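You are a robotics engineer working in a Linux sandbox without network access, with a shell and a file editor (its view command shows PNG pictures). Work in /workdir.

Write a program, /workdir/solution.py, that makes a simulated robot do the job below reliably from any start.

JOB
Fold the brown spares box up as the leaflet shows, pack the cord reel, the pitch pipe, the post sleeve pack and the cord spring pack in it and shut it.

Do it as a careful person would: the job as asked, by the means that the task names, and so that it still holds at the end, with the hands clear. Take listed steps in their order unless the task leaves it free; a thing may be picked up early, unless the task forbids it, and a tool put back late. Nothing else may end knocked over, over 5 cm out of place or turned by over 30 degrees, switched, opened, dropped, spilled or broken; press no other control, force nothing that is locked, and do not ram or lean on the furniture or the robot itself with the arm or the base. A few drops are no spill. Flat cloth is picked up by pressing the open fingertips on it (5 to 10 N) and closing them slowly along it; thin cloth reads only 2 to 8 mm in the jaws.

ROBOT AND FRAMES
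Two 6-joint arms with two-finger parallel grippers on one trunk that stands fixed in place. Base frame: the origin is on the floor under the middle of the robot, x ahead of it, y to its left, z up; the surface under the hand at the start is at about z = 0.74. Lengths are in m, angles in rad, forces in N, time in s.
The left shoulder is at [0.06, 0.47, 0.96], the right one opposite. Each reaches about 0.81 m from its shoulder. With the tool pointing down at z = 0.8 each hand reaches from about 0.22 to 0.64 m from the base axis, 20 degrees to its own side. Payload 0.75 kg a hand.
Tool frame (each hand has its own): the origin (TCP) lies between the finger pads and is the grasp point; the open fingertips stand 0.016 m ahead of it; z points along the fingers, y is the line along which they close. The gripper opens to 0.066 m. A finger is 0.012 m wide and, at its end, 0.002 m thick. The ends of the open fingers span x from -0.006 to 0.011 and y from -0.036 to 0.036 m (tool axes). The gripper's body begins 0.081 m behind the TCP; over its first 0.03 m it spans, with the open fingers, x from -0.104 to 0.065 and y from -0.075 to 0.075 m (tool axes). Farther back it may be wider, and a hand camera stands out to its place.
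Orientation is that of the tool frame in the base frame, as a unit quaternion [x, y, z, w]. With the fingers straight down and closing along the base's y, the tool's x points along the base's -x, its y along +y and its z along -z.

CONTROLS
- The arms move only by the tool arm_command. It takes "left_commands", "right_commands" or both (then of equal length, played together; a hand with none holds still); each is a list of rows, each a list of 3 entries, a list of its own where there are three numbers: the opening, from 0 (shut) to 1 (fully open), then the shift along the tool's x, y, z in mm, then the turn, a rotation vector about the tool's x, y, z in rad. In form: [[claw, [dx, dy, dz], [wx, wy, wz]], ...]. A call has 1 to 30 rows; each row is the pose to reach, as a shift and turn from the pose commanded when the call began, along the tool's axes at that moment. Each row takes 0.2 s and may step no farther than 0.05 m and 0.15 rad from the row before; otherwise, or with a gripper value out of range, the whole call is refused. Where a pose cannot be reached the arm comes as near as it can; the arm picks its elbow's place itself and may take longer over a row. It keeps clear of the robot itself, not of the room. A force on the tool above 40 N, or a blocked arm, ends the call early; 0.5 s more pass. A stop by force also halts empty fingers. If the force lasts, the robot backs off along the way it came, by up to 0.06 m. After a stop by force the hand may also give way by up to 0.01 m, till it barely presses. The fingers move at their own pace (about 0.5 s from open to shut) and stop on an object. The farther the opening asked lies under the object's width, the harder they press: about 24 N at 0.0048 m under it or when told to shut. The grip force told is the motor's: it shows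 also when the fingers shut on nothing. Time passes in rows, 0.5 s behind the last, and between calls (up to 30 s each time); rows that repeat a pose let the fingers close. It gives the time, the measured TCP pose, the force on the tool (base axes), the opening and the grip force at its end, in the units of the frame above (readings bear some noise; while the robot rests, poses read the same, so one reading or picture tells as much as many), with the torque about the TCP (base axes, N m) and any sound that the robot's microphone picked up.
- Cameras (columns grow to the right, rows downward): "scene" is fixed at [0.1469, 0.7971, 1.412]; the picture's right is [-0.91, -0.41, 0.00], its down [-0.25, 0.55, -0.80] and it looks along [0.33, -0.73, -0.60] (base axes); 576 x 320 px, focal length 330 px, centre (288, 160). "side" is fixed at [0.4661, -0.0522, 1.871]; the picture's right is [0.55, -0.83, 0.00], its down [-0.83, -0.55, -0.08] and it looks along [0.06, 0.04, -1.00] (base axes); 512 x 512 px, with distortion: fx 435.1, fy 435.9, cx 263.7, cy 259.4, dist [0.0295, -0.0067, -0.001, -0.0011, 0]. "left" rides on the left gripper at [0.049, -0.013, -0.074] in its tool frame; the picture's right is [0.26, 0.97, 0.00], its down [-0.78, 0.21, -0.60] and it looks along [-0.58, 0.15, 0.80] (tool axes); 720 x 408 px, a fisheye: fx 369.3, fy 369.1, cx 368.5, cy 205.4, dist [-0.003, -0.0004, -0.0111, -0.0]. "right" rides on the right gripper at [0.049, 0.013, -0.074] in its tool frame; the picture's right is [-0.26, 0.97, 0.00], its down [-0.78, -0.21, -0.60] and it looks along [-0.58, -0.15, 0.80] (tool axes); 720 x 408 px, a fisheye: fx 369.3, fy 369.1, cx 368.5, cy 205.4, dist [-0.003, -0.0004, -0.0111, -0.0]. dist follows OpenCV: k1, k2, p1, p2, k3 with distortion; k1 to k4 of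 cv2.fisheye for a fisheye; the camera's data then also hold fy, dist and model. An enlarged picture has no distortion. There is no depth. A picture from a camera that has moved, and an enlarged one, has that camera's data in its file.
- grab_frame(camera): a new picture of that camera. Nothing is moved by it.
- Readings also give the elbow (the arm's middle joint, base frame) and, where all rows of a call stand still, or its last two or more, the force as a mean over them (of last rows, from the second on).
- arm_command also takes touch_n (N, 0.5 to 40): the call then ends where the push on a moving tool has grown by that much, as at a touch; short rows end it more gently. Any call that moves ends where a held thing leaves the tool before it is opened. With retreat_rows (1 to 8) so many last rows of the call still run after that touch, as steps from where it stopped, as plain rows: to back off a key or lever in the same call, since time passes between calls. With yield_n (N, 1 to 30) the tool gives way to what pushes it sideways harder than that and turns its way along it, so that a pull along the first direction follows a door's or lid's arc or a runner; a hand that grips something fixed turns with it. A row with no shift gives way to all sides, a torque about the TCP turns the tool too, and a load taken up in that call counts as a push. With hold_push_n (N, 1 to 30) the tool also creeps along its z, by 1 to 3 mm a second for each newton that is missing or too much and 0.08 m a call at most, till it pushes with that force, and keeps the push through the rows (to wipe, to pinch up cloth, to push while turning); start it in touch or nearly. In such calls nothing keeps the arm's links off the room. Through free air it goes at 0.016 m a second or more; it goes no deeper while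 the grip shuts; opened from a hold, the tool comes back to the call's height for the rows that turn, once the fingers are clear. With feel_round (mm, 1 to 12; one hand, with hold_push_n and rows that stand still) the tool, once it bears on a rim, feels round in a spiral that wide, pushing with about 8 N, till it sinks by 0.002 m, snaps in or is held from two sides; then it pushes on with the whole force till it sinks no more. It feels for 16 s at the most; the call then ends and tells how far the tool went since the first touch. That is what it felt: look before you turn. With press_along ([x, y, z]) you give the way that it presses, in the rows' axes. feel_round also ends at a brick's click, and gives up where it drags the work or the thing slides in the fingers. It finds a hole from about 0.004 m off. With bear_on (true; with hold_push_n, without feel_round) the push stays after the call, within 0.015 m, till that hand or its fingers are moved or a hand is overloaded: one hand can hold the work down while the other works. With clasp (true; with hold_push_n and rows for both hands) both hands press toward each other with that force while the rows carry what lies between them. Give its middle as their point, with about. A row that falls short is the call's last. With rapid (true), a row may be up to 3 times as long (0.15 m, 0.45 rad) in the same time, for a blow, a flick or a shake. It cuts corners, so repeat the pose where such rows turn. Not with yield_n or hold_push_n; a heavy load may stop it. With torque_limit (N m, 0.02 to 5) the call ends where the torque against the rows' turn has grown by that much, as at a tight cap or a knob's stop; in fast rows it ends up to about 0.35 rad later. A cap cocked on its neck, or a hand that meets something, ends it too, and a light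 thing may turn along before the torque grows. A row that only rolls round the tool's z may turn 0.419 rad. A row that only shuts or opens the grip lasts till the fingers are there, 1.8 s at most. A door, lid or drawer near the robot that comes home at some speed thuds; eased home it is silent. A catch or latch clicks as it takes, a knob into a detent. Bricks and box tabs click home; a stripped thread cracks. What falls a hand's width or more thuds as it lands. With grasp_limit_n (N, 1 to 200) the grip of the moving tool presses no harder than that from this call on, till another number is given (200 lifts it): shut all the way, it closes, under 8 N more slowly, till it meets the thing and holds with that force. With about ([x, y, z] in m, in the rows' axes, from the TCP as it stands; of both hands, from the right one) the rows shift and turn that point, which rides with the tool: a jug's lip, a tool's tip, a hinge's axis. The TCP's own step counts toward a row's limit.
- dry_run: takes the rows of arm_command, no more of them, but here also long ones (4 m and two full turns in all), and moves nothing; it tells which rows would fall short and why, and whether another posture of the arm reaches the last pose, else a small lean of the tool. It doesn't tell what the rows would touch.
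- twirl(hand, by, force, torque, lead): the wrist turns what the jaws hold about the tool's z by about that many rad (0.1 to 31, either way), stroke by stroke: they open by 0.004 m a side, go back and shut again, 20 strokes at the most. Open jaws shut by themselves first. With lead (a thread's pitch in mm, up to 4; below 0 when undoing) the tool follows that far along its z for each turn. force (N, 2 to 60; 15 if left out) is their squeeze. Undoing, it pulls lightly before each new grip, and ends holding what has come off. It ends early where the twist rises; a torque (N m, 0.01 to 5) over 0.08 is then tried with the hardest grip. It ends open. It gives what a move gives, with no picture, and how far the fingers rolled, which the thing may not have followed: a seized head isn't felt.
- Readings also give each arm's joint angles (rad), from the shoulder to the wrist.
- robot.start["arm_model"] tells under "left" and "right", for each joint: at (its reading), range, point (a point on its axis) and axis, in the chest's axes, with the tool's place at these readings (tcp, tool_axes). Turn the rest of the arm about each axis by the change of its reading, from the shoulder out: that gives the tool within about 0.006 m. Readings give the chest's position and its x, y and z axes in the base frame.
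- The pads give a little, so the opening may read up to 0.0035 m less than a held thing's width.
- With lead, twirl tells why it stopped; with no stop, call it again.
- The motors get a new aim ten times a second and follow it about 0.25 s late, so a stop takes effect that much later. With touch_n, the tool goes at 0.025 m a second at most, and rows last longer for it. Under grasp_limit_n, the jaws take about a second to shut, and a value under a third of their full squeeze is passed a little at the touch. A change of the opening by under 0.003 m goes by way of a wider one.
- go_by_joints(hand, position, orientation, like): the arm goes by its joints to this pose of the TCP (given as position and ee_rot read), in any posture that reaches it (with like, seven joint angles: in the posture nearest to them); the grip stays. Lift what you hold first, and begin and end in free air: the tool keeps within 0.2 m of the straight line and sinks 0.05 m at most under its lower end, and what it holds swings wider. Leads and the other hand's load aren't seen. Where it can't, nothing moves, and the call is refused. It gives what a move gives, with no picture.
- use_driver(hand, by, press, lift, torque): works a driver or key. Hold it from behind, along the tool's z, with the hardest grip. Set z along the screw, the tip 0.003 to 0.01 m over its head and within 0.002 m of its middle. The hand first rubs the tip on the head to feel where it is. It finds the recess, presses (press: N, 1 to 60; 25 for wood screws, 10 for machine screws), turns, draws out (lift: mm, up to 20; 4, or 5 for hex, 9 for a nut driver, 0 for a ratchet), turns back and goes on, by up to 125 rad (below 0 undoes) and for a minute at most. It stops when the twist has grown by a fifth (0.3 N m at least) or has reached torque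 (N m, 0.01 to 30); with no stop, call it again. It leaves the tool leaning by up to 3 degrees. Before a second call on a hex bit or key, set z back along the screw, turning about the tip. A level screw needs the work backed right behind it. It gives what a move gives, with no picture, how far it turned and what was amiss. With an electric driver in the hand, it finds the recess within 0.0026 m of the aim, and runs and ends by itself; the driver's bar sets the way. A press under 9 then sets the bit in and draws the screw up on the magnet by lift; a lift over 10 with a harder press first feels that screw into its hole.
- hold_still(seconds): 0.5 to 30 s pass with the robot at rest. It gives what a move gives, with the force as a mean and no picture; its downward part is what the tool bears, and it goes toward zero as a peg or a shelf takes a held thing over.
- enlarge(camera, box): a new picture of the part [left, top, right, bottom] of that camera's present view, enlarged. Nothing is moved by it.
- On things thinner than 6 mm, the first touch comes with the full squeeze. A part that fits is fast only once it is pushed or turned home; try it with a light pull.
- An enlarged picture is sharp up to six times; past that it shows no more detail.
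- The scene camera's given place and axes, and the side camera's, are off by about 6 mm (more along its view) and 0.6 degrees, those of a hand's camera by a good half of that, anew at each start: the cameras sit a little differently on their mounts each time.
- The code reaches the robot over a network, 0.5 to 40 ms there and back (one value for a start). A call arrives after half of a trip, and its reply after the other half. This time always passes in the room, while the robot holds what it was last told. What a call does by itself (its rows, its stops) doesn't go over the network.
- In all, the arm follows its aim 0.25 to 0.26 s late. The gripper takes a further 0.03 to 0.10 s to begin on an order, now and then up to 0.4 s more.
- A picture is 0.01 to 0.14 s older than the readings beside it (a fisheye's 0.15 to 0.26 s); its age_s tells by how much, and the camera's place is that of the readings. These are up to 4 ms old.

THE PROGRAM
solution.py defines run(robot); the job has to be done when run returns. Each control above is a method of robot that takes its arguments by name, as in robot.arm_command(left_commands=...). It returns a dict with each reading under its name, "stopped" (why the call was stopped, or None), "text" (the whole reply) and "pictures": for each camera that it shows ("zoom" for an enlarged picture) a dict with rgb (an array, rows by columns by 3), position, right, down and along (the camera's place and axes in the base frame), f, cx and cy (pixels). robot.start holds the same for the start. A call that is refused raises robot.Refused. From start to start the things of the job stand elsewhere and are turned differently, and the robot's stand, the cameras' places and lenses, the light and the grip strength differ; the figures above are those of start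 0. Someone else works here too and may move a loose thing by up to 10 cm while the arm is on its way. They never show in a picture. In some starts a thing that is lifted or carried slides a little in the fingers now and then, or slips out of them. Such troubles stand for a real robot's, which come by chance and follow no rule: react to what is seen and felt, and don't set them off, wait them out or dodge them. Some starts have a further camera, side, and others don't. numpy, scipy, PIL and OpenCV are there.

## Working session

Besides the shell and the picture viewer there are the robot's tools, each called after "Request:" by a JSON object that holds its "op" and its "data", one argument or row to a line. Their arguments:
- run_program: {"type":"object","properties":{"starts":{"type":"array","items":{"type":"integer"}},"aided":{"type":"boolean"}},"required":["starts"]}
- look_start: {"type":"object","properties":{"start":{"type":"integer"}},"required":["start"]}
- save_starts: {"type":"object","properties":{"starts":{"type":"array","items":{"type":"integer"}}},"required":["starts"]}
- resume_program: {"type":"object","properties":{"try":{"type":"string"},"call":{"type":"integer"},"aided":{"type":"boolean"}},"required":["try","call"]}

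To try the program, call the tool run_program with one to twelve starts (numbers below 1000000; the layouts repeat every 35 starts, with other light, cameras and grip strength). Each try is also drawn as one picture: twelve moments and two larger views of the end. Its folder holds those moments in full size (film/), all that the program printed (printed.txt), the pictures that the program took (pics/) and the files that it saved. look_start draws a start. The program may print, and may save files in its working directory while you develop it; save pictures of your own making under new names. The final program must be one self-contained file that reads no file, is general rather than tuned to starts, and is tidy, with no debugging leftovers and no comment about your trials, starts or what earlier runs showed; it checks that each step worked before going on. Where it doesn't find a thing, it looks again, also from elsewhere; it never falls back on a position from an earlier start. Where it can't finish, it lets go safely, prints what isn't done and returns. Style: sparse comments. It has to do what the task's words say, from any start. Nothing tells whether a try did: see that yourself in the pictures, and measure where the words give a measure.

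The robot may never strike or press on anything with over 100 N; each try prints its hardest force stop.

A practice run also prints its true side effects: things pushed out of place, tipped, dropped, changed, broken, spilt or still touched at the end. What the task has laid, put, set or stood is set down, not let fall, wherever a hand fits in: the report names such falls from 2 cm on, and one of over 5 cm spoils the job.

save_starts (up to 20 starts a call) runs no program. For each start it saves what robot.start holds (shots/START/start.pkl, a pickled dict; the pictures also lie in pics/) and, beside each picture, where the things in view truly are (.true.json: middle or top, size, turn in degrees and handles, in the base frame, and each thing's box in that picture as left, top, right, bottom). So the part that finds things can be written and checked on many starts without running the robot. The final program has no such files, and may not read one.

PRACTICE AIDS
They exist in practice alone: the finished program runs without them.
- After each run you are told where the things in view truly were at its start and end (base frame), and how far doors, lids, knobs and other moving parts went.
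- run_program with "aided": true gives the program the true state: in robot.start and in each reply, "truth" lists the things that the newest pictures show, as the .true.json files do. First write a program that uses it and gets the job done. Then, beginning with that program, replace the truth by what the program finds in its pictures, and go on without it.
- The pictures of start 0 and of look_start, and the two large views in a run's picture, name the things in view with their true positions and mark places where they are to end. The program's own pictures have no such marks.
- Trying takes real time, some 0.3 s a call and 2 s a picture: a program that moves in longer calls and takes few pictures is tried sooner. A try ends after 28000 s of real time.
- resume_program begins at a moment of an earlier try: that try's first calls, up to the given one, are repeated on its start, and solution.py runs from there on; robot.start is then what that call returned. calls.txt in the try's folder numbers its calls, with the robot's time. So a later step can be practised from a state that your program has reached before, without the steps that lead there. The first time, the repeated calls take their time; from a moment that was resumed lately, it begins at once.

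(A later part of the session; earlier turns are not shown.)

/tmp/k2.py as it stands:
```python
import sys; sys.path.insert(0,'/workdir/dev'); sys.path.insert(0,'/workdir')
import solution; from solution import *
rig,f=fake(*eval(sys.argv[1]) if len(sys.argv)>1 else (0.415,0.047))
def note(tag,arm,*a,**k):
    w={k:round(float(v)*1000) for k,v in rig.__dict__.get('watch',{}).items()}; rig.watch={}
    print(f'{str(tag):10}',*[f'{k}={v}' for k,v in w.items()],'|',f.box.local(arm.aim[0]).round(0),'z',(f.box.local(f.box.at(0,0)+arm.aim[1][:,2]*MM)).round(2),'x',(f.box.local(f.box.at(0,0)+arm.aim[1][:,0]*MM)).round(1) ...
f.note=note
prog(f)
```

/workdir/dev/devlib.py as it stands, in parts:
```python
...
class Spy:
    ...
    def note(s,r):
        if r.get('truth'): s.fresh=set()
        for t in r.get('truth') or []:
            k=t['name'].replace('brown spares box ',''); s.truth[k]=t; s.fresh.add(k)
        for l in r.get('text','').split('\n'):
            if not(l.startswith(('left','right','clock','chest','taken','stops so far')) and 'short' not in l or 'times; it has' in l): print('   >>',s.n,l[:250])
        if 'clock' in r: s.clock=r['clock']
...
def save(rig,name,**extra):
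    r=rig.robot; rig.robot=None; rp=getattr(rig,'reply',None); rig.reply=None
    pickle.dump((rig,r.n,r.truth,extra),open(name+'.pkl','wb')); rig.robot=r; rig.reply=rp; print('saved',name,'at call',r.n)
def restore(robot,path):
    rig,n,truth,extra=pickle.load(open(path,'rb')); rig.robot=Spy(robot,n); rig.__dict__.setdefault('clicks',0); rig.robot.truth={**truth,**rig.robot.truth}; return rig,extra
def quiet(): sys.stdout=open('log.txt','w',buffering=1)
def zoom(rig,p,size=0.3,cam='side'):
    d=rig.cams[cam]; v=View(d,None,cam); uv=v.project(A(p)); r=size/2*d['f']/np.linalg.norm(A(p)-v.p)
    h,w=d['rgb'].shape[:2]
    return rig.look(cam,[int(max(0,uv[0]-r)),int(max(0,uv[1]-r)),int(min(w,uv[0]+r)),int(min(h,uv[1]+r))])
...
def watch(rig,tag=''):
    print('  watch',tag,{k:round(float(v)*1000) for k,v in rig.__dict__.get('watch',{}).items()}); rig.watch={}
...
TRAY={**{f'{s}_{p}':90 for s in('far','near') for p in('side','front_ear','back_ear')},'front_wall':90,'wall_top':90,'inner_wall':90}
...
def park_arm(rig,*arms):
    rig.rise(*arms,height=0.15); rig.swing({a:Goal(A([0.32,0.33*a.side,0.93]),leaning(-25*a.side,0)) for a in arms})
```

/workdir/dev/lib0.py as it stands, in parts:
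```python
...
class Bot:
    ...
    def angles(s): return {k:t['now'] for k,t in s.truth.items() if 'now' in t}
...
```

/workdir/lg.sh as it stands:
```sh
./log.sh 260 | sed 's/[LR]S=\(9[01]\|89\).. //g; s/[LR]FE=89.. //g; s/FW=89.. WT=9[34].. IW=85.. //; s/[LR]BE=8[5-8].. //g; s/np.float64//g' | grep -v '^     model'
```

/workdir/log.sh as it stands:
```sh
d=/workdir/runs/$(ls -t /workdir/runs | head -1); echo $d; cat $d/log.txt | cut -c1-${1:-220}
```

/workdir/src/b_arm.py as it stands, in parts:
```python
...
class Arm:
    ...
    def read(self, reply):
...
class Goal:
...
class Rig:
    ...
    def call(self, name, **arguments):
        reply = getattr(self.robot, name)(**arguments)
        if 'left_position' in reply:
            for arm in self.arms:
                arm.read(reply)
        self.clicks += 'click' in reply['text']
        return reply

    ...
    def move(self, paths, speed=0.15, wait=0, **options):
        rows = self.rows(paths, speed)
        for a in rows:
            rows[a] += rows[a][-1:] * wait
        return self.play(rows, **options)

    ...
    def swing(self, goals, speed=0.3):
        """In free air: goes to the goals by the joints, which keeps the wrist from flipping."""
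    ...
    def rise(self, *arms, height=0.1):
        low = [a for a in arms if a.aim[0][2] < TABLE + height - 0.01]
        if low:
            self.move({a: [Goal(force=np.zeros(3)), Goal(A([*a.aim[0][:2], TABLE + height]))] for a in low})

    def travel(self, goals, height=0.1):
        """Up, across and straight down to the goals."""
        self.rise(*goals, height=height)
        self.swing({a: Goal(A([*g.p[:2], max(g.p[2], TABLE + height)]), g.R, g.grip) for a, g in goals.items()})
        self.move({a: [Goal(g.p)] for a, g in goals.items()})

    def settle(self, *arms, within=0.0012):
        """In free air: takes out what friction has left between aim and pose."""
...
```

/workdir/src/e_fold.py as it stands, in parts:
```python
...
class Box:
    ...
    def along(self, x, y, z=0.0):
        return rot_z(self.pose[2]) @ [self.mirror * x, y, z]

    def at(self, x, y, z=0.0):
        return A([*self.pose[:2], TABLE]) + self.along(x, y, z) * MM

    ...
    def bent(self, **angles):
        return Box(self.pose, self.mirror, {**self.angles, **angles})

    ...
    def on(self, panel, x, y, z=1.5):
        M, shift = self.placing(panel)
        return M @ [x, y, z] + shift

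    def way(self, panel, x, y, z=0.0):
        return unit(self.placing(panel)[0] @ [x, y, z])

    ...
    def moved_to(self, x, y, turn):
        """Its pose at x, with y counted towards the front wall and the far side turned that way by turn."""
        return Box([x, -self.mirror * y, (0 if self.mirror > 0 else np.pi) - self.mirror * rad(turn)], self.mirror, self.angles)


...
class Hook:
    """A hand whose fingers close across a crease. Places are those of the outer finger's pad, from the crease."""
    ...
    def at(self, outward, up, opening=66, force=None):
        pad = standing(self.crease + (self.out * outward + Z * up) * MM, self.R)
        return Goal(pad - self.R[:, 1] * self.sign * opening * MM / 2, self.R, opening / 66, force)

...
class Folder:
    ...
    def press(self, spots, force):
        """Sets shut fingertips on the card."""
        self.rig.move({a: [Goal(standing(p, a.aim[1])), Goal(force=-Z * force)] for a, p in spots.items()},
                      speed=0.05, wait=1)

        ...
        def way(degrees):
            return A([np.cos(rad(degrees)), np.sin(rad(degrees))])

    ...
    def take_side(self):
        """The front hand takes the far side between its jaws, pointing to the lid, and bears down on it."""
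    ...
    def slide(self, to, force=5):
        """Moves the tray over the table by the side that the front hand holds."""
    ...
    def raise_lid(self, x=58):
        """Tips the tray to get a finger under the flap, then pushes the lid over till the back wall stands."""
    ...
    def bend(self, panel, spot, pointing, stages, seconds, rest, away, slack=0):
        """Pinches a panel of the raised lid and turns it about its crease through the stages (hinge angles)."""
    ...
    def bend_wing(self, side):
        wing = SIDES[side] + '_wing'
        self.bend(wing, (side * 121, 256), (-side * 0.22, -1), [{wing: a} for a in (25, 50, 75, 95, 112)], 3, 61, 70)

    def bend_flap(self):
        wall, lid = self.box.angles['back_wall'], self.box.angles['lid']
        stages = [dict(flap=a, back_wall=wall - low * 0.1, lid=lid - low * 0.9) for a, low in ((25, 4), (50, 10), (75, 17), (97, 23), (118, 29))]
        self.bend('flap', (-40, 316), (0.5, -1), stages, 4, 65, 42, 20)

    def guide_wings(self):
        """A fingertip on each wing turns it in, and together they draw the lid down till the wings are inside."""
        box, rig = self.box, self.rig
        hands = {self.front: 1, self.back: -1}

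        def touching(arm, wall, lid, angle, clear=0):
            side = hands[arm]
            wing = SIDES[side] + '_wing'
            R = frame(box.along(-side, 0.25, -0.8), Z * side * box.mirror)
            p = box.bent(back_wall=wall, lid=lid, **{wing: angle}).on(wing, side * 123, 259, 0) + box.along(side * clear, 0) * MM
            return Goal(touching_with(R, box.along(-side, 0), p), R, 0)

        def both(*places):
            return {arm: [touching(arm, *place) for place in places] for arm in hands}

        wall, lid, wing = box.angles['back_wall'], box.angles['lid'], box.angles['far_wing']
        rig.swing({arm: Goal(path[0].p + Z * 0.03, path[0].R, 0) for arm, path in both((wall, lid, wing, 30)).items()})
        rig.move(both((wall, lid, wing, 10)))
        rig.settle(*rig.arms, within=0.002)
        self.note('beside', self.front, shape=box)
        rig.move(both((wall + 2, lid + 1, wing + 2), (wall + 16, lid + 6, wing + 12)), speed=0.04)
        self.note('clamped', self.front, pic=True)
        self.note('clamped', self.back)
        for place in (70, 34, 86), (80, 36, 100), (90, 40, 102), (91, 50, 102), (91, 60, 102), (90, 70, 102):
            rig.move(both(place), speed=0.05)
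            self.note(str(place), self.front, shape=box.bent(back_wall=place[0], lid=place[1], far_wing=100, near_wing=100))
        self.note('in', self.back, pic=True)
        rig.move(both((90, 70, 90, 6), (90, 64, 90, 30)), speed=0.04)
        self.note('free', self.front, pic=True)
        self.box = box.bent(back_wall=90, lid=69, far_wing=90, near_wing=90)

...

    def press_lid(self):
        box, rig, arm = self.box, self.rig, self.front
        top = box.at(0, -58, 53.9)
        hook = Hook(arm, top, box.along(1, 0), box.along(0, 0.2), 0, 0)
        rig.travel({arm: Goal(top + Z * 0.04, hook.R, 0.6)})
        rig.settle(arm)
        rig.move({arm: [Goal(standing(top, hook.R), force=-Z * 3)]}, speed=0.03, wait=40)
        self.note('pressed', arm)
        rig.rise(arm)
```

View /workdir/v/m.png

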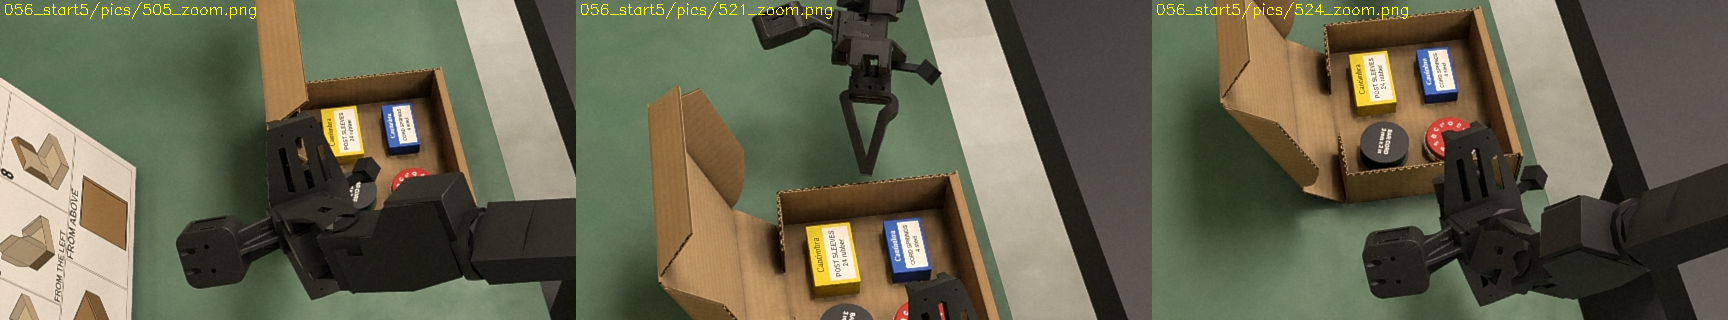

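View /workdir/v/m2.png

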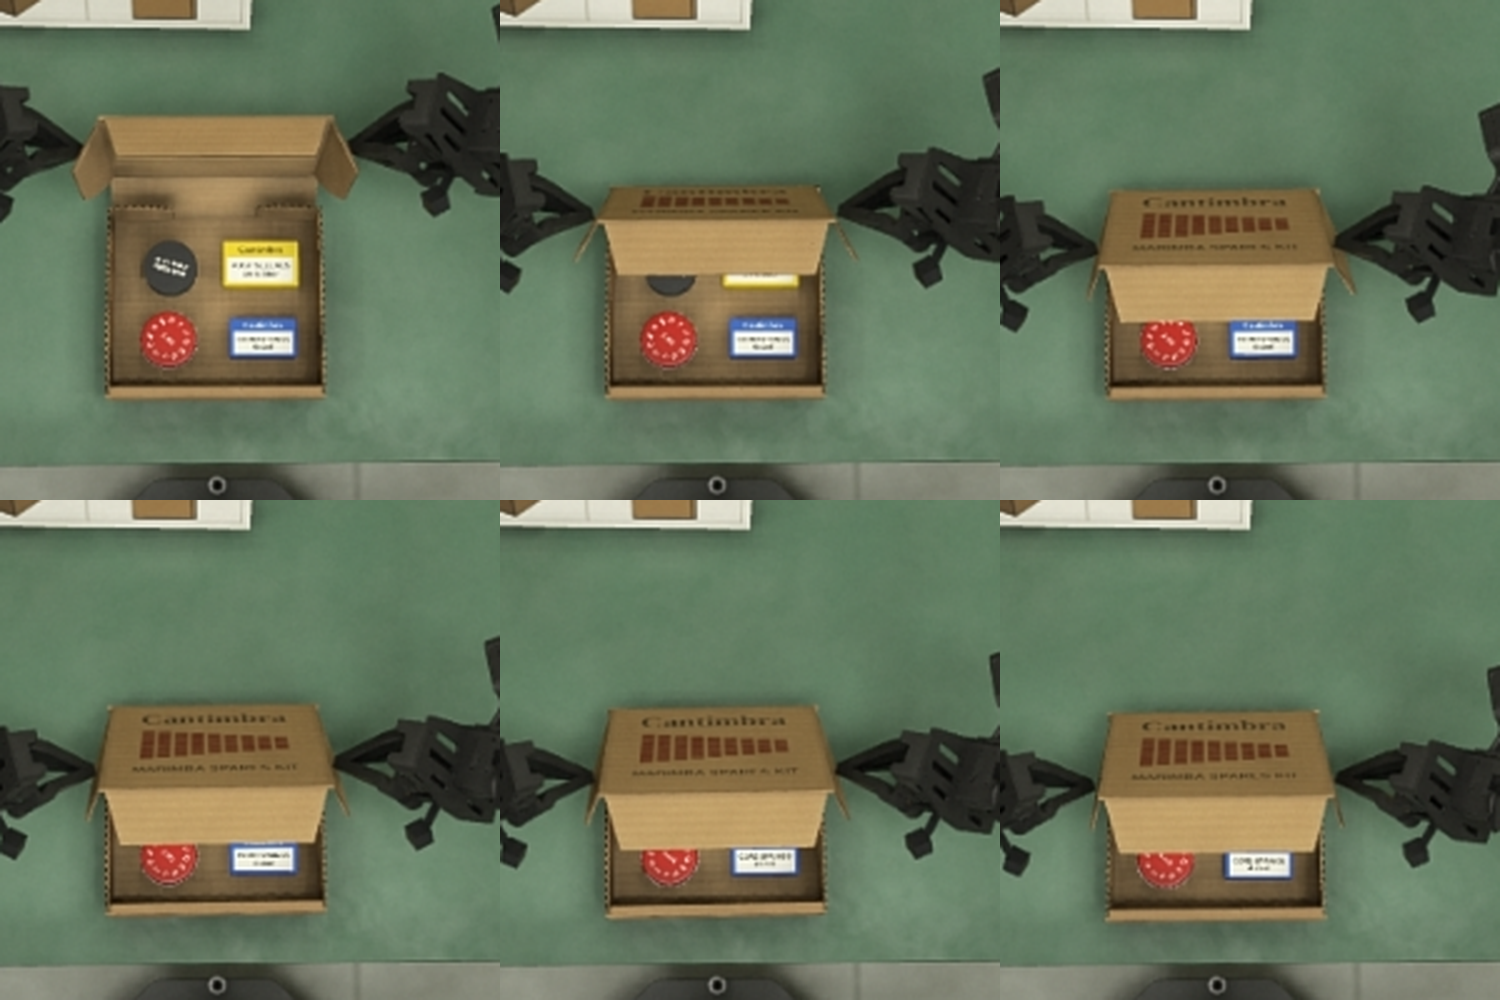

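```bash
cd /workdir
python3 - <<'E'
import re
s=open('/workdir/src/e_fold.py').read()
a=s.index("        rig.move(both((wall + 2, lid + 1, wing + 2)"); b=s.index("        self.note('in', self.back, pic=True)")
s=s[:a]+'''        rig.move(both((wall + 2, lid + 1, wing), (60, 40, wing + 3), (74, 50, wing + 6)), speed=0.06)
        self.note('landed', self.front, pic=True)
        for place in (75, 50, 80), (75, 50, 95), (76, 50, 108), (84, 43, 108), (92, 37, 108), (94, 43, 108), (93, 55, 108), (92, 70, 106):
            rig.move(both(place), speed=0.05)
            self.note(str(place), self.front, shape=box.bent(back_wall=place[0], lid=place[1], far_wing=100, near_wing=100))
'''+s[b:]
s=s.replace(".on(wing, side * 123, 259, 0)",".on(wing, side * 124, 259, 0)")
open('/workdir/src/e_fold.py','w').write(s)
E
cat > solution.py <<'E'
import sys; sys.path.insert(0,'/workdir/dev')
from devlib import *
def prog(f):
    rig=f.rig; real=hasattr(rig.robot,'note')
    f.guide_wings(); f.sync(); f.sync('scene')
    if real: save(rig,'d',box=f.box)
def run(robot):
    quiet(); rig,ex_=restore(robot,'/workdir/runs/056_start5/a.pkl')
    f=Folder(rig,ex_['box'])
    prog(f)
E
```

```text
(no output)
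```

Request:
{"op": "resume_program", "data": {
  "try": "056_start5",
  "call": 436,
  "aided": true
}}

```text
start 5: the program ran to its end; ended at 596 s after 32 calls; force stops 0; side effects: none; picture: runs/057_start5/film.png
truly, at the start (base frame, m): brown spares box middle [0.419, 0.119, 0.741], turned -172.0 degrees; cord reel middle [0.348, 0.378, 0.751], turned 176.0 degrees; brown spares box inside top [0.419, 0.117, 0.743], turned -172.0 degrees; pitch pipe middle [0.539, 0.362, 0.749], turned -23.0 degrees; post sleeve pack middle [0.317, -0.304, 0.75], turned -81.0 degrees; cord spring pack middle [0.388, -0.306, 0.749], turned -107.0 degrees; brown spares box right lid wing middle [0.34, -0.117, 0.741], turned to 0.0 degrees (shut 90.0, open 0.0); brown spares box right back ear middle [0.314, -0.009, 0.741], turned to 0.0 degrees (shut 90.0, open 0.0); brown spares box lid middle [0.45, -0.098, 0.741], turned to 0.0 degrees (shut 90.0, open 0.0); brown spares box back wall middle [0.435, 0.008, 0.741], turned to -0.0 degrees (shut 90.0, open 0.0); brown spares box front wall middle [0.403, 0.23, 0.741], turned to -0.0 degrees (shut 90.0, open 0.0); brown spares box wall top middle [0.398, 0.259, 0.741], turned to -0.0 degrees (shut 90.0, open 0.0); brown spares box right front ear middle [0.282, 0.213, 0.741], turned to -0.0 degrees (shut 90.0, open 0.0); brown spares box inner wall middle [0.394, 0.287, 0.741], turned to -0.0 degrees (shut 90.0, open 0.0); brown spares box lid flap middle [0.465, -0.199, 0.741], turned to 0.0 degrees (shut 90.0, open 0.0); brown spares box right side middle [0.298, 0.102, 0.741], turned to 0.0 degrees (shut 90.0, open 0.0)
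truly, at the end (base frame, m): brown spares box middle [0.374, 0.002, 0.741], turned -88.0 degrees; cord reel middle [0.408, 0.044, 0.754], turned 75.0 degrees; brown spares box inside top [0.376, 0.002, 0.743], turned -88.0 degrees; pitch pipe middle [0.34, 0.045, 0.752], turned -129.0 degrees; post sleeve pack middle [0.413, -0.04, 0.753], turned -89.0 degrees; cord spring pack middle [0.344, -0.043, 0.752], turned -89.0 degrees; brown spares box left side middle [0.371, 0.099, 0.767], turned to 89.9 degrees (shut 90.0, open 0.0); brown spares box right side middle [0.377, -0.094, 0.767], turned to 90.2 degrees (shut 90.0, open 0.0); brown spares box right front ear middle [0.293, -0.067, 0.767], turned to 89.6 degrees (shut 90.0, open 0.0); brown spares box left back ear middle [0.456, 0.072, 0.767], turned to 88.6 degrees (shut 90.0, open 0.0); brown spares box right back ear middle [0.461, -0.063, 0.767], turned to 86.4 degrees (shut 90.0, open 0.0); brown spares box wall top middle [0.291, 0.0, 0.792], turned to 93.7 degrees (shut 90.0, open 0.0); brown spares box inner wall middle [0.295, 0.0, 0.767], turned to 85.5 degrees (shut 90.0, open 0.0); brown spares box front wall middle [0.287, -0.001, 0.767], turned to 89.5 degrees (shut 90.0, open 0.0); brown spares box left lid wing middle [0.516, 0.108, 0.858], turned to 61.1 degrees (shut 90.0, open 0.0); brown spares box right lid wing middle [0.522, -0.095, 0.858], turned to 61.2 degrees (shut 90.0, open 0.0)
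truly, parts that move: brown spares box right lid wing turns from 90 (shut) to 0 (open) degrees: 0 at the start, 0 to 110.4 on the way, 61.2 at the end; brown spares box right back ear turns from 90 (shut) to 0 (open) degrees: 0 at the start, 0 to 89.6 on the way, 86.4 at the end; brown spares box lid turns from 90 (shut) to 0 (open) degrees: 0 at the start, -0.2 to 60 on the way, 50.5 at the end; brown spares box back wall turns from 90 (shut) to 0 (open) degrees: -0 at the start, -1.1 to 89.5 on the way, 37.8 at the end; brown spares box front wall turns from 90 (shut) to 0 (open) degrees: -0 at the start, -0 to 89.5 on the way, 89.5 at the end; brown spares box wall top turns from 90 (shut) to 0 (open) degrees: -0 at the start, -0 to 93.9 on the way, 93.7 at the end; brown spares box right front ear turns from 90 (shut) to 0 (open) degrees: -0 at the start, -0 to 89.6 on the way, 89.6 at the end; brown spares box inner wall turns from 90 (shut) to 0 (open) degrees: -0 at the start, -0 to 85.5 on the way, 85.5 at the end
```

```bash
cd /workdir && ./lg.sh
```

```text
/workdir/runs/057_start5
  beside: p [122.4 162.5 150.6] err [-0.   0.1 -0.7] F [-0.  2. -4.] w 0.0 N 18 [442]  | BW=35.1 LID=27.5 FL=61.3 RW=60.4 LW=58.3 | box [0.386, 0.003, 0.741] -90.0 0
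  landed: p [112.2  15.4 136.2] err [2.6 0.5 2. ] F [-3.  7. -3.] w 0.0 N 18 [445]  | WT=93.7 LID=43.9 FL=61.3 RW=60.4 LW=60.9 | box [0.385, 0.002, 0.741] -89.0 0
  (75, 50, 80): p [105.8  10.8 132.2] err [4.5 0.7 1.1] F [ 3. -1.  3.] w 0.0 N 18 [447]  | WT=93.7 LID=46.3 FL=61.3 RW=74.5 LW=73.1 | box [0.384, 0.002, 0.741] -89.0 0
  (75, 50, 95): p [ 97.   10.3 132. ] err [4.  0.8 1.3] F [ 7. -5.  2.] w 0.0 N 18 [449]  | WT=93.7 LID=46.6 FL=61.3 RW=88.0 LW=88.9 | box [0.384, 0.002, 0.742] -89.0 0
  (76, 50, 108): p [ 90.8  10.4 130.9] err [4.9 2.3 1.1] F [ 8. -5.  2.] w 0.0 N 18 [451]  | WT=93.7 LID=47.4 FL=61.3 RW=100.3 LW=100.2 | box [0.384, 0.002, 0.741] -89.0 0
  (84, 43, 108): p [ 90.4   1.6 129.3] err [ 4.5  1.8 -0. ] F [-2.  7. -5.] w 0.0 N 18 [453]  | WT=93.7 LID=46.6 FL=61.3 RW=102.4 LW=101.6 | box [0.379, 0.002, 0.741] -89.0 0
  (92, 37, 108): p [ 91.   -7.9 127.1] err [5.1 2.1 0.9] F [ 0.  7. -4.] w 0.0 N 18 [455]  | RBE=89.1 LBE=89.0 WT=93.7 LID=46.2 FL=61.3 RW=101.1 LW=101.1 | box [0.374, 0.003, 0.741] -89.0 0
  (94, 43, 108): p [ 90.8 -19.2 114.8] err [4.9 2.1 3.5] F [2. 2. 3.] w 0.0 N 18 [457]  | RBE=89.1 LBE=89.1 WT=93.7 LID=50.5 FL=61.3 RW=101.2 LW=100.0 | box [0.374, 0.003, 0.741] -89.0 0
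  (93, 55, 108): p [ 87.8 -31.1  92.2] err [ 1.9 -1.2  2.8] F [-1.  1.  3.] w 0.0 N 18 [459]  | RW=61.2 LW=61.1 | box [0.374, 0.002, 0.741] -88.0 0
  (92, 70, 106): p [ 89.  -35.5  62.4] err [ 2.1 -0.8  3.3] F [-0.  1.  2.] w 0.0 N 19 [461]  | BW=37.8 LW=61.1 | box [0.374, 0.002, 0.741] -88.0 0
  in: p [-84.6 -33.4  61.3] err [2.3 1.4 2.2] F [2. 3. 3.] w 0.0 N 17 [463]  | BW=37.8 LW=61.1 | box [0.374, 0.002, 0.741] -88.0 0
  free: p [126.4 -32.1  78.3] err [ 0.6 -1.1  2.6] F [-4.  3. -5.] w 0.0 N 18 [466]  | RW=61.2 LW=61.1 | box [0.374, 0.002, 0.741] -88.0 0
[467] sync | RW=61.2 LW=61.1 | box [0.374, 0.002, 0.741] -88.0 0
[468] sync | RW=61.2 LW=61.1 | box [0.374, 0.002, 0.741] -88.0 0
saved d at call 468
```

```bash
cd /workdir
python3 - <<'E'
s=open('/workdir/src/e_fold.py').read()
s=s.replace("self.bend(wing, (side * 121, 256), (-side * 0.22, -1), [{wing: a} for a in (25, 50, 75, 95, 112)], 3, 61, 70)",
"self.bend(wing, (side * 125, 263), (-side * 0.5, -1), [{wing: a} for a in (25, 50, 75, 95, 115, 135, 147, 158)], 8, 92, 70)")
open('/workdir/src/e_fold.py','w').write(s)
E
cat > solution.py <<'E'
import sys; sys.path.insert(0,'/workdir/dev')
from devlib import *
def prog(f):
    rig=f.rig; real=hasattr(rig.robot,'note')
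    f.box=f.box.bent(**TRAY)
    if not real: f.take_side(); f.slide(f.box.moved_to(0.405,0.047,0),0); f.sync()
    f.raise_lid(); f.slide(f.box.moved_to(0.37,0.005,-10)); f.sync(); watch(rig)
    if real: save(rig,'a',box=f.box,grasp=f.grasp)
    f.bend_wing(1); f.sync(); f.bend_wing(-1); f.sync(); f.bend_flap(); f.sync(); watch(rig)
    if real: save(rig,'b',box=f.box,grasp=f.grasp)
def run(robot):
    quiet(); rig,ex_=restore(robot,'/workdir/runs/054_start5/c.pkl')
    f=Folder(rig,ex_['box']); f.grasp=ex_['grasp']
    prog(f)
E
python3 /tmp/k2.py "(0.432,0.067,6)" 2>&1 | tail -22 | cut -c1-250
```

```text
tipped     hands=9000 plat=135 -foot=-544 body z=39 elbow=120 q4=54 | [ 83. -36.  82.] z [ 0.25  0.45 -0.86] x [ 0.1 -0.9 -0.4] q [-0.7  0.6  1.5 -0.4  0.5  1.3] 
under      hands=9000 plat=217 -foot=-534 body z=37 elbow=120 q4=59 | [ 58. 307. 102.] z [-0.   -0.71 -0.71] x [-1.  0.  0.] q [ 0.1  0.5  1.8  1.   1.  -0.5] 
steep      hands=69 plat=230 -foot=-530 body z=80 elbow=133 q4=90 | [ 58.  60. 229.] z [-0.   -0.82 -0.57] x [-1.  0.  0.] q [0.6 0.5 1.3 1.  0.9 0.1] left:far_side 7 right:flap 40
rest       hands=89 plat=231 -foot=-530 body z=80 elbow=139 q4=92 | [ 58. 326. 142.] z [-0.   -0.71 -0.71] x [-1.  0.  0.] q [ 0.1  0.4  1.8  0.9  1.1 -0.4] left:far_side 7 right:flap 70
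low        hands=9000 plat=221 -foot=-535 body z=35 elbow=160 q4=73 | [ 58. 147.  19.] z [-0.   -0.71 -0.71] x [-1.  0.  0.] q [ 0.5  0.8  1.6  1.2  0.7 -0.4] left:far_side 7 right:lid 8
holder     hands=93 plat=221 -foot=-534 body z=36 elbow=145 q4=71 | [ 98. -36.  29.] z [ 0.    0.45 -0.89] x [-0.  -0.9 -0.4] q [-0.6  0.9  1.2 -0.5  0.9  1.3] 
up         | [58. 90. 43.] z [-0.   -0.71 -0.71] x [-1.  0.  0.] q [ 0.6  0.8  1.5  1.1  0.7 -0.2] left:far_side 7 right:lid 32
rest       hands=9000 plat=221 -foot=-530 body z=45 elbow=149 q4=72 | [ 58. 257. 151.] z [-0.   -0.71 -0.71] x [-1.  0.  0.] q [ 0.3  0.4  1.8  1.   1.  -0.3] left:far_side 7 right:flap 113
  watch  {'hands': 9000, 'plat': 225, '-foot': -527, 'body z': 80, 'elbow': 101, 'q4': 88}
before     hands=9000 plat=225 -foot=-519 body z=80 elbow=53 q4=109 | [125. 154. 159.] z [-0.45 -0.23 -0.86] x [-0.9  0.1  0.4] q [0.4 0.8 1.  0.5 1.7 0.5] left:far_side 7 right:flap 43
pinched    hands=9000 plat=225 -foot=-515 body z=80 elbow=96 q4=166 | [125. 154. 159.] z [-0.45 -0.23 -0.86] x [-0.9  0.1  0.4] q [0.4 0.8 1.  0.5 1.7 0.5] 
bent       hands=43 plat=153 -foot=-514 body z=80 elbow=56 q4=89 | [ 61. 142. 163.] z [ 0.41 -0.07 -0.91] x [0.8 0.4 0.3] q [ 0.9  0.3  1.7 -0.4  0.9 -1.4] left:far_side 7 right:flap 2
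free       hands=43 plat=161 -foot=-510 body z=80 elbow=51 q4=96 | [ 90. 109. 236.] z [ 0.02  0.2  -0.98] x [0.  1.  0.2] q [ 0.8  0.8  0.5 -0.1  2.  -0.7] left:far_side 7 right:flap 70
before     hands=92 plat=62 -foot=-510 body z=80 elbow=63 q4=82 | [-125.  154.  159.] z [ 0.45 -0.23 -0.86] x [0.9 0.1 0.4] q [ 1.4  0.   2.1 -0.7  0.8 -1.1] left:far_side 7 right:near_wing 44
pinched    hands=9000 plat=72 -foot=-510 body z=80 elbow=214 q4=82 | [-125.  154.  159.] z [ 0.45 -0.23 -0.86] x [0.9 0.1 0.4] q [ 1.4  0.   2.1 -0.7  0.8 -1.1] 
bent       hands=73 plat=74 -foot=-510 body z=80 elbow=142 q4=88 | [-61. 142. 163.] z [-0.41 -0.07 -0.91] x [-0.8  0.4  0.3] q [0.8 0.4 1.6 0.4 1.4 0.4] left:far_side 7 right:flap 2
free       hands=73 plat=97 -foot=-510 body z=80 elbow=121 q4=140 | [-90. 109. 236.] z [-0.02  0.2  -0.98] x [-0.   1.   0.2] q [ 1.1  0.4  1.2 -0.   1.7 -0.3] left:far_side 7 right:flap 70
before     hands=9000 plat=152 -foot=-510 body z=80 elbow=126 q4=83 | [-40. 168. 211.] z [ 0.45 -0.23 -0.86] x [-0.9 -0.1 -0.4] q [ 1.1 -0.1  2.1 -0.5  0.8  1.6] left:far_side 7 right:flap 36
pinched    hands=9000 plat=160 -foot=-510 body z=80 elbow=206 q4=83 | [-40. 168. 211.] z [ 0.45 -0.23 -0.86] x [-0.9 -0.1 -0.4] q [ 1.1 -0.1  2.1 -0.5  0.8  1.6] 
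bent       hands=91 plat=58 -foot=-510 body z=80 elbow=143 q4=97 | [-40. 222. 158.] z [ 0.45  0.86 -0.25] x [-0.9  0.4 -0.1] q [ 1.2  0.8  1.4 -0.7  2.1  1.1] left:far_side 7 right:flap 3
free       hands=95 plat=67 -foot=-510 body z=80 elbow=120 q4=154 | [-59. 123. 230.] z [ 0.45  0.45 -0.77] x [-0.9  0.2 -0.4] q [ 1.3  0.5  1.2 -0.5  1.8  1.3] left:far_side 7 right:flap 45
  watch  {}
```

```bash
cd /workdir && sed -i 's/moved_to(0.37,0.005,-10)/moved_to(0.372,-0.015,-10)/' solution.py && python3 /tmp/k2.py "(0.432,0.067,6)" 2>&1 | tail -13 | cut -c1-90
```

```text
before     hands=9000 plat=216 -foot=-519 body z=80 elbow=62 q4=110 | [125. 154. 159.] z [
pinched    hands=9000 plat=216 -foot=-517 body z=80 elbow=102 q4=165 | [125. 154. 159.] z 
bent       hands=43 plat=154 -foot=-516 body z=80 elbow=71 q4=86 | [ 61. 142. 163.] z [ 0.
free       hands=43 plat=162 -foot=-512 body z=80 elbow=70 q4=92 | [ 90. 109. 236.] z [ 0.
before     hands=96 plat=63 -foot=-512 body z=80 elbow=83 q4=80 | [-125.  154.  159.] z [ 
pinched    hands=9000 plat=73 -foot=-512 body z=80 elbow=221 q4=80 | [-125.  154.  159.] z
bent       hands=73 plat=75 -foot=-512 body z=80 elbow=150 q4=85 | [-61. 142. 163.] z [-0.
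free       hands=73 plat=98 -foot=-512 body z=80 elbow=131 q4=139 | [-90. 109. 236.] z [-0
before     hands=9000 plat=153 -foot=-512 body z=80 elbow=136 q4=81 | [-40. 168. 211.] z [
pinched    hands=9000 plat=161 -foot=-512 body z=80 elbow=211 q4=81 | [-40. 168. 211.] z [
bent       hands=91 plat=59 -foot=-512 body z=80 elbow=153 q4=94 | [-40. 222. 158.] z [ 0.
free       hands=95 plat=68 -foot=-512 body z=80 elbow=132 q4=150 | [-59. 123. 230.] z [ 0
  watch  {}
```

Request:
{"op": "resume_program", "data": {
  "try": "054_start5",
  "call": 284,
  "aided": true
}}

```text
start 5: the program ran to its end; ended at 475 s after 74 calls; force stops 0; side effects: spares box left side is still touched; picture: runs/058_start5/film.png
truly, at the start (base frame, m): brown spares box middle [0.419, 0.119, 0.741], turned -172.0 degrees; cord reel middle [0.348, 0.378, 0.751], turned 176.0 degrees; brown spares box inside top [0.419, 0.117, 0.743], turned -172.0 degrees; pitch pipe middle [0.539, 0.362, 0.749], turned -23.0 degrees; post sleeve pack middle [0.317, -0.304, 0.75], turned -81.0 degrees; cord spring pack middle [0.388, -0.306, 0.749], turned -107.0 degrees; brown spares box right lid wing middle [0.34, -0.117, 0.741], turned to 0.0 degrees (shut 90.0, open 0.0); brown spares box right back ear middle [0.314, -0.009, 0.741], turned to 0.0 degrees (shut 90.0, open 0.0); brown spares box lid middle [0.45, -0.098, 0.741], turned to 0.0 degrees (shut 90.0, open 0.0); brown spares box back wall middle [0.435, 0.008, 0.741], turned to -0.0 degrees (shut 90.0, open 0.0); brown spares box front wall middle [0.403, 0.23, 0.741], turned to -0.0 degrees (shut 90.0, open 0.0); brown spares box wall top middle [0.398, 0.259, 0.741], turned to -0.0 degrees (shut 90.0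, open 0.0); brown spares box right front ear middle [0.282, 0.213, 0.741], turned to -0.0 degrees (shut 90.0, open 0.0); brown spares box inner wall middle [0.394, 0.287, 0.741], turned to -0.0 degrees (shut 90.0, open 0.0); brown spares box lid flap middle [0.465, -0.199, 0.741], turned to 0.0 degrees (shut 90.0, open 0.0); brown spares box right side middle [0.298, 0.102, 0.741], turned to 0.0 degrees (shut 90.0, open 0.0)
truly, at the end (base frame, m): brown spares box middle [0.37, -0.013, 0.742], turned 171.0 degrees; cord reel middle [0.348, 0.378, 0.751], turned 176.0 degrees; brown spares box inside top [0.37, -0.015, 0.743], turned 171.0 degrees; pitch pipe middle [0.539, 0.362, 0.749], turned -23.0 degrees; post sleeve pack middle [0.302, -0.305, 0.75], turned -68.0 degrees; cord spring pack middle [0.391, -0.332, 0.749], turned -91.0 degrees; brown spares box left side middle [0.465, -0.029, 0.767], turned to 90.2 degrees (shut 90.0, open 0.0); brown spares box lid flap middle [0.337, -0.209, 0.929], turned to 61.3 degrees (shut 90.0, open 0.0); brown spares box inner wall middle [0.383, 0.066, 0.767], turned to 85.5 degrees (shut 90.0, open 0.0); brown spares box wall top middle [0.384, 0.069, 0.792], turned to 93.7 degrees (shut 90.0, open 0.0); brown spares box front wall middle [0.384, 0.073, 0.767], turned to 89.5 degrees (shut 90.0, open 0.0); brown spares box left back ear middle [0.423, -0.107, 0.767], turned to 88.5 degrees (shut 90.0, open 0.0); brown spares box right lid wing middle [0.254, -0.15, 0.853], turned to 91.0 degrees (shut 90.0, open 0.0); brown spares box lid middle [0.342, -0.18, 0.84], turned to 27.3 degrees (shut 90.0, open 0.0); brown spares box back wall middle [0.352, -0.12, 0.755], turned to 33.0 degrees (shut 90.0, open 0.0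); brown spares box right side middle [0.275, 0.003, 0.767], turned to 90.3 degrees (shut 90.0, open 0.0)
truly, parts that move: brown spares box right lid wing turns from 90 (shut) to 0 (open) degrees: 0 at the start, 0 to 153.3 on the way, 91 at the end; brown spares box right back ear turns from 90 (shut) to 0 (open) degrees: 0 at the start, 0 to 89.6 on the way, 86.5 at the end; brown spares box lid turns from 90 (shut) to 0 (open) degrees: 0 at the start, -0.2 to 58.1 on the way, 27.3 at the end; brown spares box back wall turns from 90 (shut) to 0 (open) degrees: -0 at the start, -1.1 to 89.6 on the way, 33 at the end; brown spares box front wall turns from 90 (shut) to 0 (open) degrees: -0 at the start, -0 to 89.5 on the way, 89.5 at the end; brown spares box wall top turns from 90 (shut) to 0 (open) degrees: -0 at the start, -0 to 93.9 on the way, 93.7 at the end; brown spares box right front ear turns from 90 (shut) to 0 (open) degrees: -0 at the start, -0 to 89.6 on the way, 89.6 at the end; brown spares box inner wall turns from 90 (shut) to 0 (open) degrees: -0 at the start, -0 to 85.5 on the way, 85.5 at the end
```

```bash
cd /workdir && ./lg.sh | tail -22
```

```text
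  up: p [52.9 81.  45.1] err [-5.1 -9.4  2.1] F [-4.  7.  1.] w 0.0 N 18 [309]  | RBE=89.6 LBE=89.6 BW=89.6 LID=27.9 | box [0.406, 0.051, 0.742] 178.0 0
  rest: p [ 56.1 256.3 146.3] err [-1.9 -0.3 -5.1] F [-2.  0. -5.] w 0.0 N 18 [312]  | BW=43.7 LID=29.6 FL=1.2 | box [0.406, 0.05, 0.741] 179.0 0
[314] sync | BW=43.4 LID=29.6 FL=1.2 | box [0.371, -0.01, 0.741] 170.0 0
  watch  {'hands': 72, 'plat': 101, '-foot': -573, 'body z': 35, 'elbow': 89, 'q4': 47}
saved a at call 314
  before: p [121.6 159.8 150.9] err [-3.4 -0.3 -5.7] F [13. -8. -1.] w 65.7 N 0 [317]  | BW=43.4 LID=29.6 FL=1.1 | box [0.371, -0.01, 0.741] 170.0 0
  pinched: p [121.4 159.4 151. ] err [-3.6 -0.7 -5.5] F [ 5. -3. -0.] w 2.0 N 23 [319]  | BW=42.4 LID=29.3 FL=1.1 | box [0.371, -0.01, 0.742] 170.0 0
  bent: p [ 61.7 151.7 157.8] err [ 0.3  3.3 -2.3] F [ 5. -6. -4.] w 2.8 N 23 [324]  | BW=48.0 LID=20.0 FL=-37.6 LW=151.8 | box [0.37, -0.012, 0.742] 171.0 0
  free: p [ 88.1 116.6 234.3] err [-1.7 -0.5 -0.9] F [-8. 12. -5.] w 33.0 N 0 [328]  | BW=43.0 LID=23.5 FL=-19.4 LW=90.1 | box [0.37, -0.013, 0.741] 171.0 0
[329] sync | BW=43.0 LID=23.5 FL=-19.4 LW=90.1 | box [0.37, -0.013, 0.741] 171.0 0
  before: p [-125.9  174.9  152.1] err [-0.9  1.2  0.7] F [-0. -1.  4.] w 65.9 N 0 [332]  | BW=43.0 LID=23.6 FL=-19.4 RW=0.5 | box [0.37, -0.013, 0.741] 171.0 0
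  pinched: p [-125.3  175.1  150.5] err [-0.3  1.4 -0.9] F [-1.  0.  3.] w 2.0 N 23 [334]  | BW=41.6 LID=24.3 FL=-19.4 | box [0.37, -0.013, 0.741] 171.0 0
  bent: p [-64.5 163.1 157.9] err [-3.1  0.6  1.6] F [ 3. -4. -1.] w 2.2 N 23 [339]  | LID=26.7 FL=-28.9 RW=153.3 LW=90.0 | box [0.37, -0.01, 0.745] 169.0 2
  free: p [-90.2 140.9 232.9] err [-0.4  1.  -1.5] F [-0.  1. -4.] w 33.0 N 0 [343]  | BW=37.5 LID=30.1 FL=-2.2 RW=91.0 | box [0.37, -0.012, 0.743] 170.0 1
[344] sync | BW=37.5 LID=30.1 FL=-2.2 RW=91.0 | box [0.37, -0.012, 0.743] 170.0 1
  before: p [-42.2 195.9 198.6] err [-2.2  0.4  1.4] F [-0. -1.  4.] w 65.9 N 0 [347]  | BW=37.5 LID=30.1 FL=-2.2 RW=91.0 | box [0.37, -0.012, 0.742] 170.0 1
  pinched: p [-41.  195.8 197. ] err [-1.   0.2 -0.3] F [-1.  2.  3.] w 2.0 N 23 [349]  | BW=37.3 LID=29.7 FL=-2.1 RW=91.0 | box [0.37, -0.012, 0.742] 170.0 1
  bent: p [-40.  239.2 138. ] err [-0.  -2.4 -0.3] F [-1.  5.  3.] w 2.1 N 23 [353]  | LID=22.4 FL=111.7 RW=91.0 LW=90.0 | box [0.37, -0.013, 0.742] 171.0 0
  free: p [-58.2 154.5 221.9] err [ 0.6  1.3 -0.3] F [-2.  8. -1.] w 33.0 N 0 [357]  | BW=33.0 LID=27.3 FL=61.3 RW=91.0 | box [0.37, -0.013, 0.742] 171.0 0
[358] sync | BW=33.0 LID=27.3 FL=61.3 RW=91.0 | box [0.37, -0.013, 0.742] 171.0 0
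  watch  {'hands': 46, 'plat': 46, '-foot': -519, 'body z': 80, 'elbow': 69, 'q4': 54}
saved b at call 358
```

```bash
cd /workdir
python3 - <<'E'
s=open('/workdir/src/e_fold.py').read()
a=s.index("    def guide_wings(self):"); b=s.index("    def press_lid(self):")
s=s[:a]+'''    def lower_lid(self):
        """Pushes the lid over close to its crease, so that the back wall stands before the wings pass the ears."""
        box, rig = self.box, self.rig
        stop = Hook(self.front, box.at(0, -88), box.along(0, -1), 0 * Z, 52, 0)
        push = Hook(self.back, box.at(0, 88), box.along(0, 1), 0 * Z, 50, 0)

        def pushing(wall, lid, up, force):
            shape = box.bent(back_wall=wall, lid=lid)
            return Goal(shape.on('lid', 0, 137.5 + up, 0), push.R, 0, shape.way('lid', 0, 0, 1) * force)

        rig.swing({self.back: push.at(220, 250, 0)})
        rig.travel({self.front: stop.at(12, 30, 0), self.back: push.at(170, 45, 0)})
        rig.settle(*rig.arms)
        rig.move({self.front: [stop.at(2, 30, 0)], self.back: [push.at(65, 45, 0)]}, speed=0.1)
        self.note('behind', self.back, pic=True, shape=box)
        for wall, lid, up, force in (52, 32, 17, 1), (68, 37, 17, 2), (85, 41, 17, 3), (90, 45, 18, 4), (90, 54, 25, 4), (90, 62, 34, 3.5):
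            rig.move({self.back: [pushing(wall, lid, up, force)], self.front: [Goal(force=box.along(0, 0.7 * force))]}, speed=0.05)
            self.note(f'{wall} {lid}', self.back, shape=box.bent(back_wall=wall, lid=lid))
        self.note('stop', self.front, pic=True)
        self.box = box.bent(back_wall=90, lid=62)

    def tuck_flap(self, depth=19):
        """A fingertip on the flap takes the lid over, turns the flap in and draws it down behind the front wall."""
        box, rig = self.box, self.rig
        tuck = Hook(self.front, box.at(0, -88), box.along(0, -1), 0 * Z, 45, 0)
        stop = Hook(self.back, box.at(0, 88), box.along(0, 1), 0 * Z, 50, 0)

        def pushing(lid, flap, force=0):
            shape = box.bent(lid=lid, flap=flap)
            return Goal(shape.on('flap', 0, 300.5 + depth, 0), tuck.R, 0, shape.way('flap', 0, 0, 1) * force)

        rest = box.angles['flap']
        rig.move({self.front: [Goal(force=0 * Z), tuck.at(45, 40, 0), tuck.at(40, 170, 0), pushing(46, rest)]})
        self.note('above', self.front, pic=True, shape=box)
        rig.move({self.front: [pushing(54, rest), pushing(62, rest), pushing(69, rest + 6, 1)]}, speed=0.06)
        self.note('caught', self.front, pic=True)
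        rig.move({self.back: [stop.at(-20, 85, 0, 0 * Z), stop.at(14, 62, 0), stop.at(10, 40, 0), stop.at(1, 40, 0)]}, speed=0.08)
        self.note('backed', self.back)
        for lid, flap, force in (69, 85, 3.5), (70, 108, 7), (76, 108, 7), (81, 104, 6.5):
            rig.move({self.front: [pushing(lid, flap, force)], self.back: [Goal(force=box.along(0, -force))]}, speed=0.04)
            self.note(f'{lid} {flap}', self.front, pic=True)
        self.note('stop', self.back)
        rig.move({self.front: [pushing(81, 92), tuck.at(15, 70, 0)], self.back: [Goal(force=0 * Z), stop.at(12, 42, 0)]}, speed=0.04)
        self.note('free', self.front, pic=True)
        rig.rise(*rig.arms, height=0.12)

'''+s[b:]
open('/workdir/src/e_fold.py','w').write(s)
E
cat > solution.py <<'E'
import sys; sys.path.insert(0,'/workdir/dev')
from devlib import *
def prog(f):
    rig=f.rig; real=hasattr(rig.robot,'note')
    if not real: f.box=f.box.bent(**TRAY,back_wall=35,lid=27,flap=61,far_wing=90,near_wing=90); f.take_side()
    rig.go(f.front,grip=0.45,force=0*Z,wait=3); rig.rise(f.front,height=0.12); f.sync()
    f.lower_lid(); watch(rig)
    if real: save(rig,'a',box=f.box)
    f.tuck_flap(); watch(rig)
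    if real: save(rig,'b',box=f.box)
    park_arm(rig,f.back); f.press_lid(); park_arm(rig,f.front); f.note('end',f.front,pic=True)
    if real:
        zoom(rig,f.box.at(0,0,30),0.3,'scene'); rig.call('hold_still',seconds=20); f.note('later',f.front); zoom(rig,f.box.at(0,0,30),0.3,'scene')
def run(robot):
    quiet(); rig,ex_=restore(robot,'/workdir/runs/058_start5/b.pkl')
    f=Folder(rig,ex_['box']); f.grasp=ex_['grasp']
    prog(f)
E
python3 /tmp/k2.py "(0.37,-0.013,-9)" 2>&1 | tail -24 | cut -c1-220
```

```text
side taken hands=9000 plat=135 -foot=-509 body z=80 elbow=90 q4=99 | [ 98. -36.  29.] z [ 0.    0.45 -0.89] x [ 0.  -0.9 -0.4] q [-0.7  1.   0.9 -0.5  1.   1.2] 
behind     hands=9000 plat=71 -foot=-509 body z=32 elbow=86 q4=69 | [ -0. 153.  47.] z [-0.   -0.77 -0.64] x [-1.  0.  0.] q [ 0.5  0.5  2.3  1.9  0.7 -1.1] left:front_wall 30 right:lid 3
52 32      hands=9000 plat=89 -foot=-469 body z=32 elbow=179 q4=64 | [  0. 121.  58.] z [-0.   -0.77 -0.64] x [-1.  0.  0.] q [ 0.6  0.4  2.2  1.9  0.6 -1. ] left:front_wall 30 right:lid 15
68 37      hands=9000 plat=96 -foot=-469 body z=32 elbow=179 q4=60 | [  0. 103.  66.] z [-0.   -0.77 -0.64] x [-1.  0.  0.] q [ 0.6  0.4  2.2  1.8  0.6 -0.9] left:front_wall 30 right:lid 31
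85 41      hands=9000 plat=100 -foot=-469 body z=32 elbow=179 q4=57 | [-0. 82. 67.] z [-0.   -0.77 -0.64] x [-1.  0.  0.] q [ 0.7  0.5  2.1  1.8  0.6 -0.8] left:front_wall 30 right:lid 40
90 45      hands=9000 plat=103 -foot=-469 body z=32 elbow=179 q4=56 | [ 0. 75. 66.] z [-0.   -0.77 -0.64] x [-1.  0.  0.] q [ 0.7  0.5  2.1  1.8  0.6 -0.8] left:front_wall 30 right:lid 40
90 54      hands=9000 plat=105 -foot=-469 body z=32 elbow=179 q4=55 | [ 0. 67. 68.] z [-0.   -0.77 -0.64] x [-1.  0.  0.] q [ 0.7  0.5  2.1  1.8  0.6 -0.8] left:front_wall 30 right:lid 36
90 62      hands=9000 plat=105 -foot=-469 body z=32 elbow=179 q4=54 | [-0. 57. 70.] z [-0.   -0.77 -0.64] x [-1.  0.  0.] q [ 0.7  0.5  2.   1.8  0.5 -0.8] left:front_wall 30 right:lid 32
stop       | [  0. -90.  32.] z [ 0.    0.79 -0.62] x [-1.  0.  0.] q [-0.6  0.7  1.8 -1.4  0.8  0.7] 
  watch  {}
above      hands=9000 plat=106 -foot=-469 body z=32 elbow=163 q4=79 | [ -0. -49. 162.] z [ 0.    0.71 -0.71] x [-1.  0.  0.] q [-0.7  0.5  1.6 -0.9  0.8  0.1] left:flap 59 right:lid 32
caught     hands=9000 plat=106 -foot=-432 body z=75 elbow=165 q4=79 | [  0. -80.  98.] z [ 0.    0.71 -0.71] x [-1.  0.  0.] q [-0.6  0.5  1.7 -1.1  0.8  0.3] 
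backed     hands=9000 plat=96 -foot=-432 body z=46 elbow=206 q4=54 | [ 0. 89. 42.] z [-0.   -0.77 -0.64] x [-1.  0.  0.] q [ 0.6  0.5  2.1  1.9  0.6 -1. ] 
69 85      hands=9000 plat=97 -foot=-433 body z=46 elbow=174 q4=60 | [ -0. -75.  94.] z [ 0.    0.71 -0.71] x [-1.  0.  0.] q [-0.6  0.6  1.7 -1.1  0.8  0.3] 
70 108     hands=9000 plat=97 -foot=-434 body z=46 elbow=173 q4=60 | [ -0. -69.  89.] z [ 0.    0.71 -0.71] x [-1.  0.  0.] q [-0.7  0.6  1.7 -1.1  0.8  0.3] 
76 108     hands=9000 plat=97 -foot=-442 body z=46 elbow=173 q4=60 | [  0. -72.  73.] z [ 0.    0.71 -0.71] x [-1.  0.  0.] q [-0.6  0.6  1.7 -1.1  0.8  0.4] 
81 104     hands=9000 plat=97 -foot=-448 body z=46 elbow=174 q4=60 | [ -0. -74.  59.] z [ 0.    0.71 -0.71] x [-1.  0.  0.] q [-0.6  0.6  1.7 -1.2  0.7  0.4] 
stop       | [ 0. 89. 42.] z [-0.   -0.77 -0.64] x [-1.  0.  0.] q [ 0.6  0.5  2.1  1.9  0.6 -1. ] 
free       hands=9000 plat=95 -foot=-449 body z=46 elbow=174 q4=60 | [   0. -103.   71.] z [ 0.    0.71 -0.71] x [-1.  0.  0.] q [-0.6  0.6  1.8 -1.2  0.8  0.4] 
  watch  {'hands': 9000, 'plat': 95, '-foot': -447, 'body z': 48, 'elbow': 178, 'q4': 58}
pressed    hands=9000 plat=117 -foot=-425 body z=125 elbow=132 q4=58 | [ -0. -58.  55.] z [ 0.    0.2  -0.98] x [ 0.  -1.  -0.2] q [-0.9  0.7  1.4 -0.2  1.   1. ] 
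end        hands=9000 plat=139 -foot=-394 body z=129 elbow=124 q4=96 | [-103. -331.  190.] z [-0.  0. -1.] x [-1.  -0.3  0. ] q [-0.5 -0.1  2.1  0.   1.2 -0.1] 
```

```bash
cd /workdir && sed -i 's/(76, 108, 7), (81, 104, 6.5):/(76, 108, 7), (80, 105, 6.5):/; s/pushing(81, 92), tuck/pushing(80, 92), tuck/' src/e_fold.py
```

```text
(no output)
```

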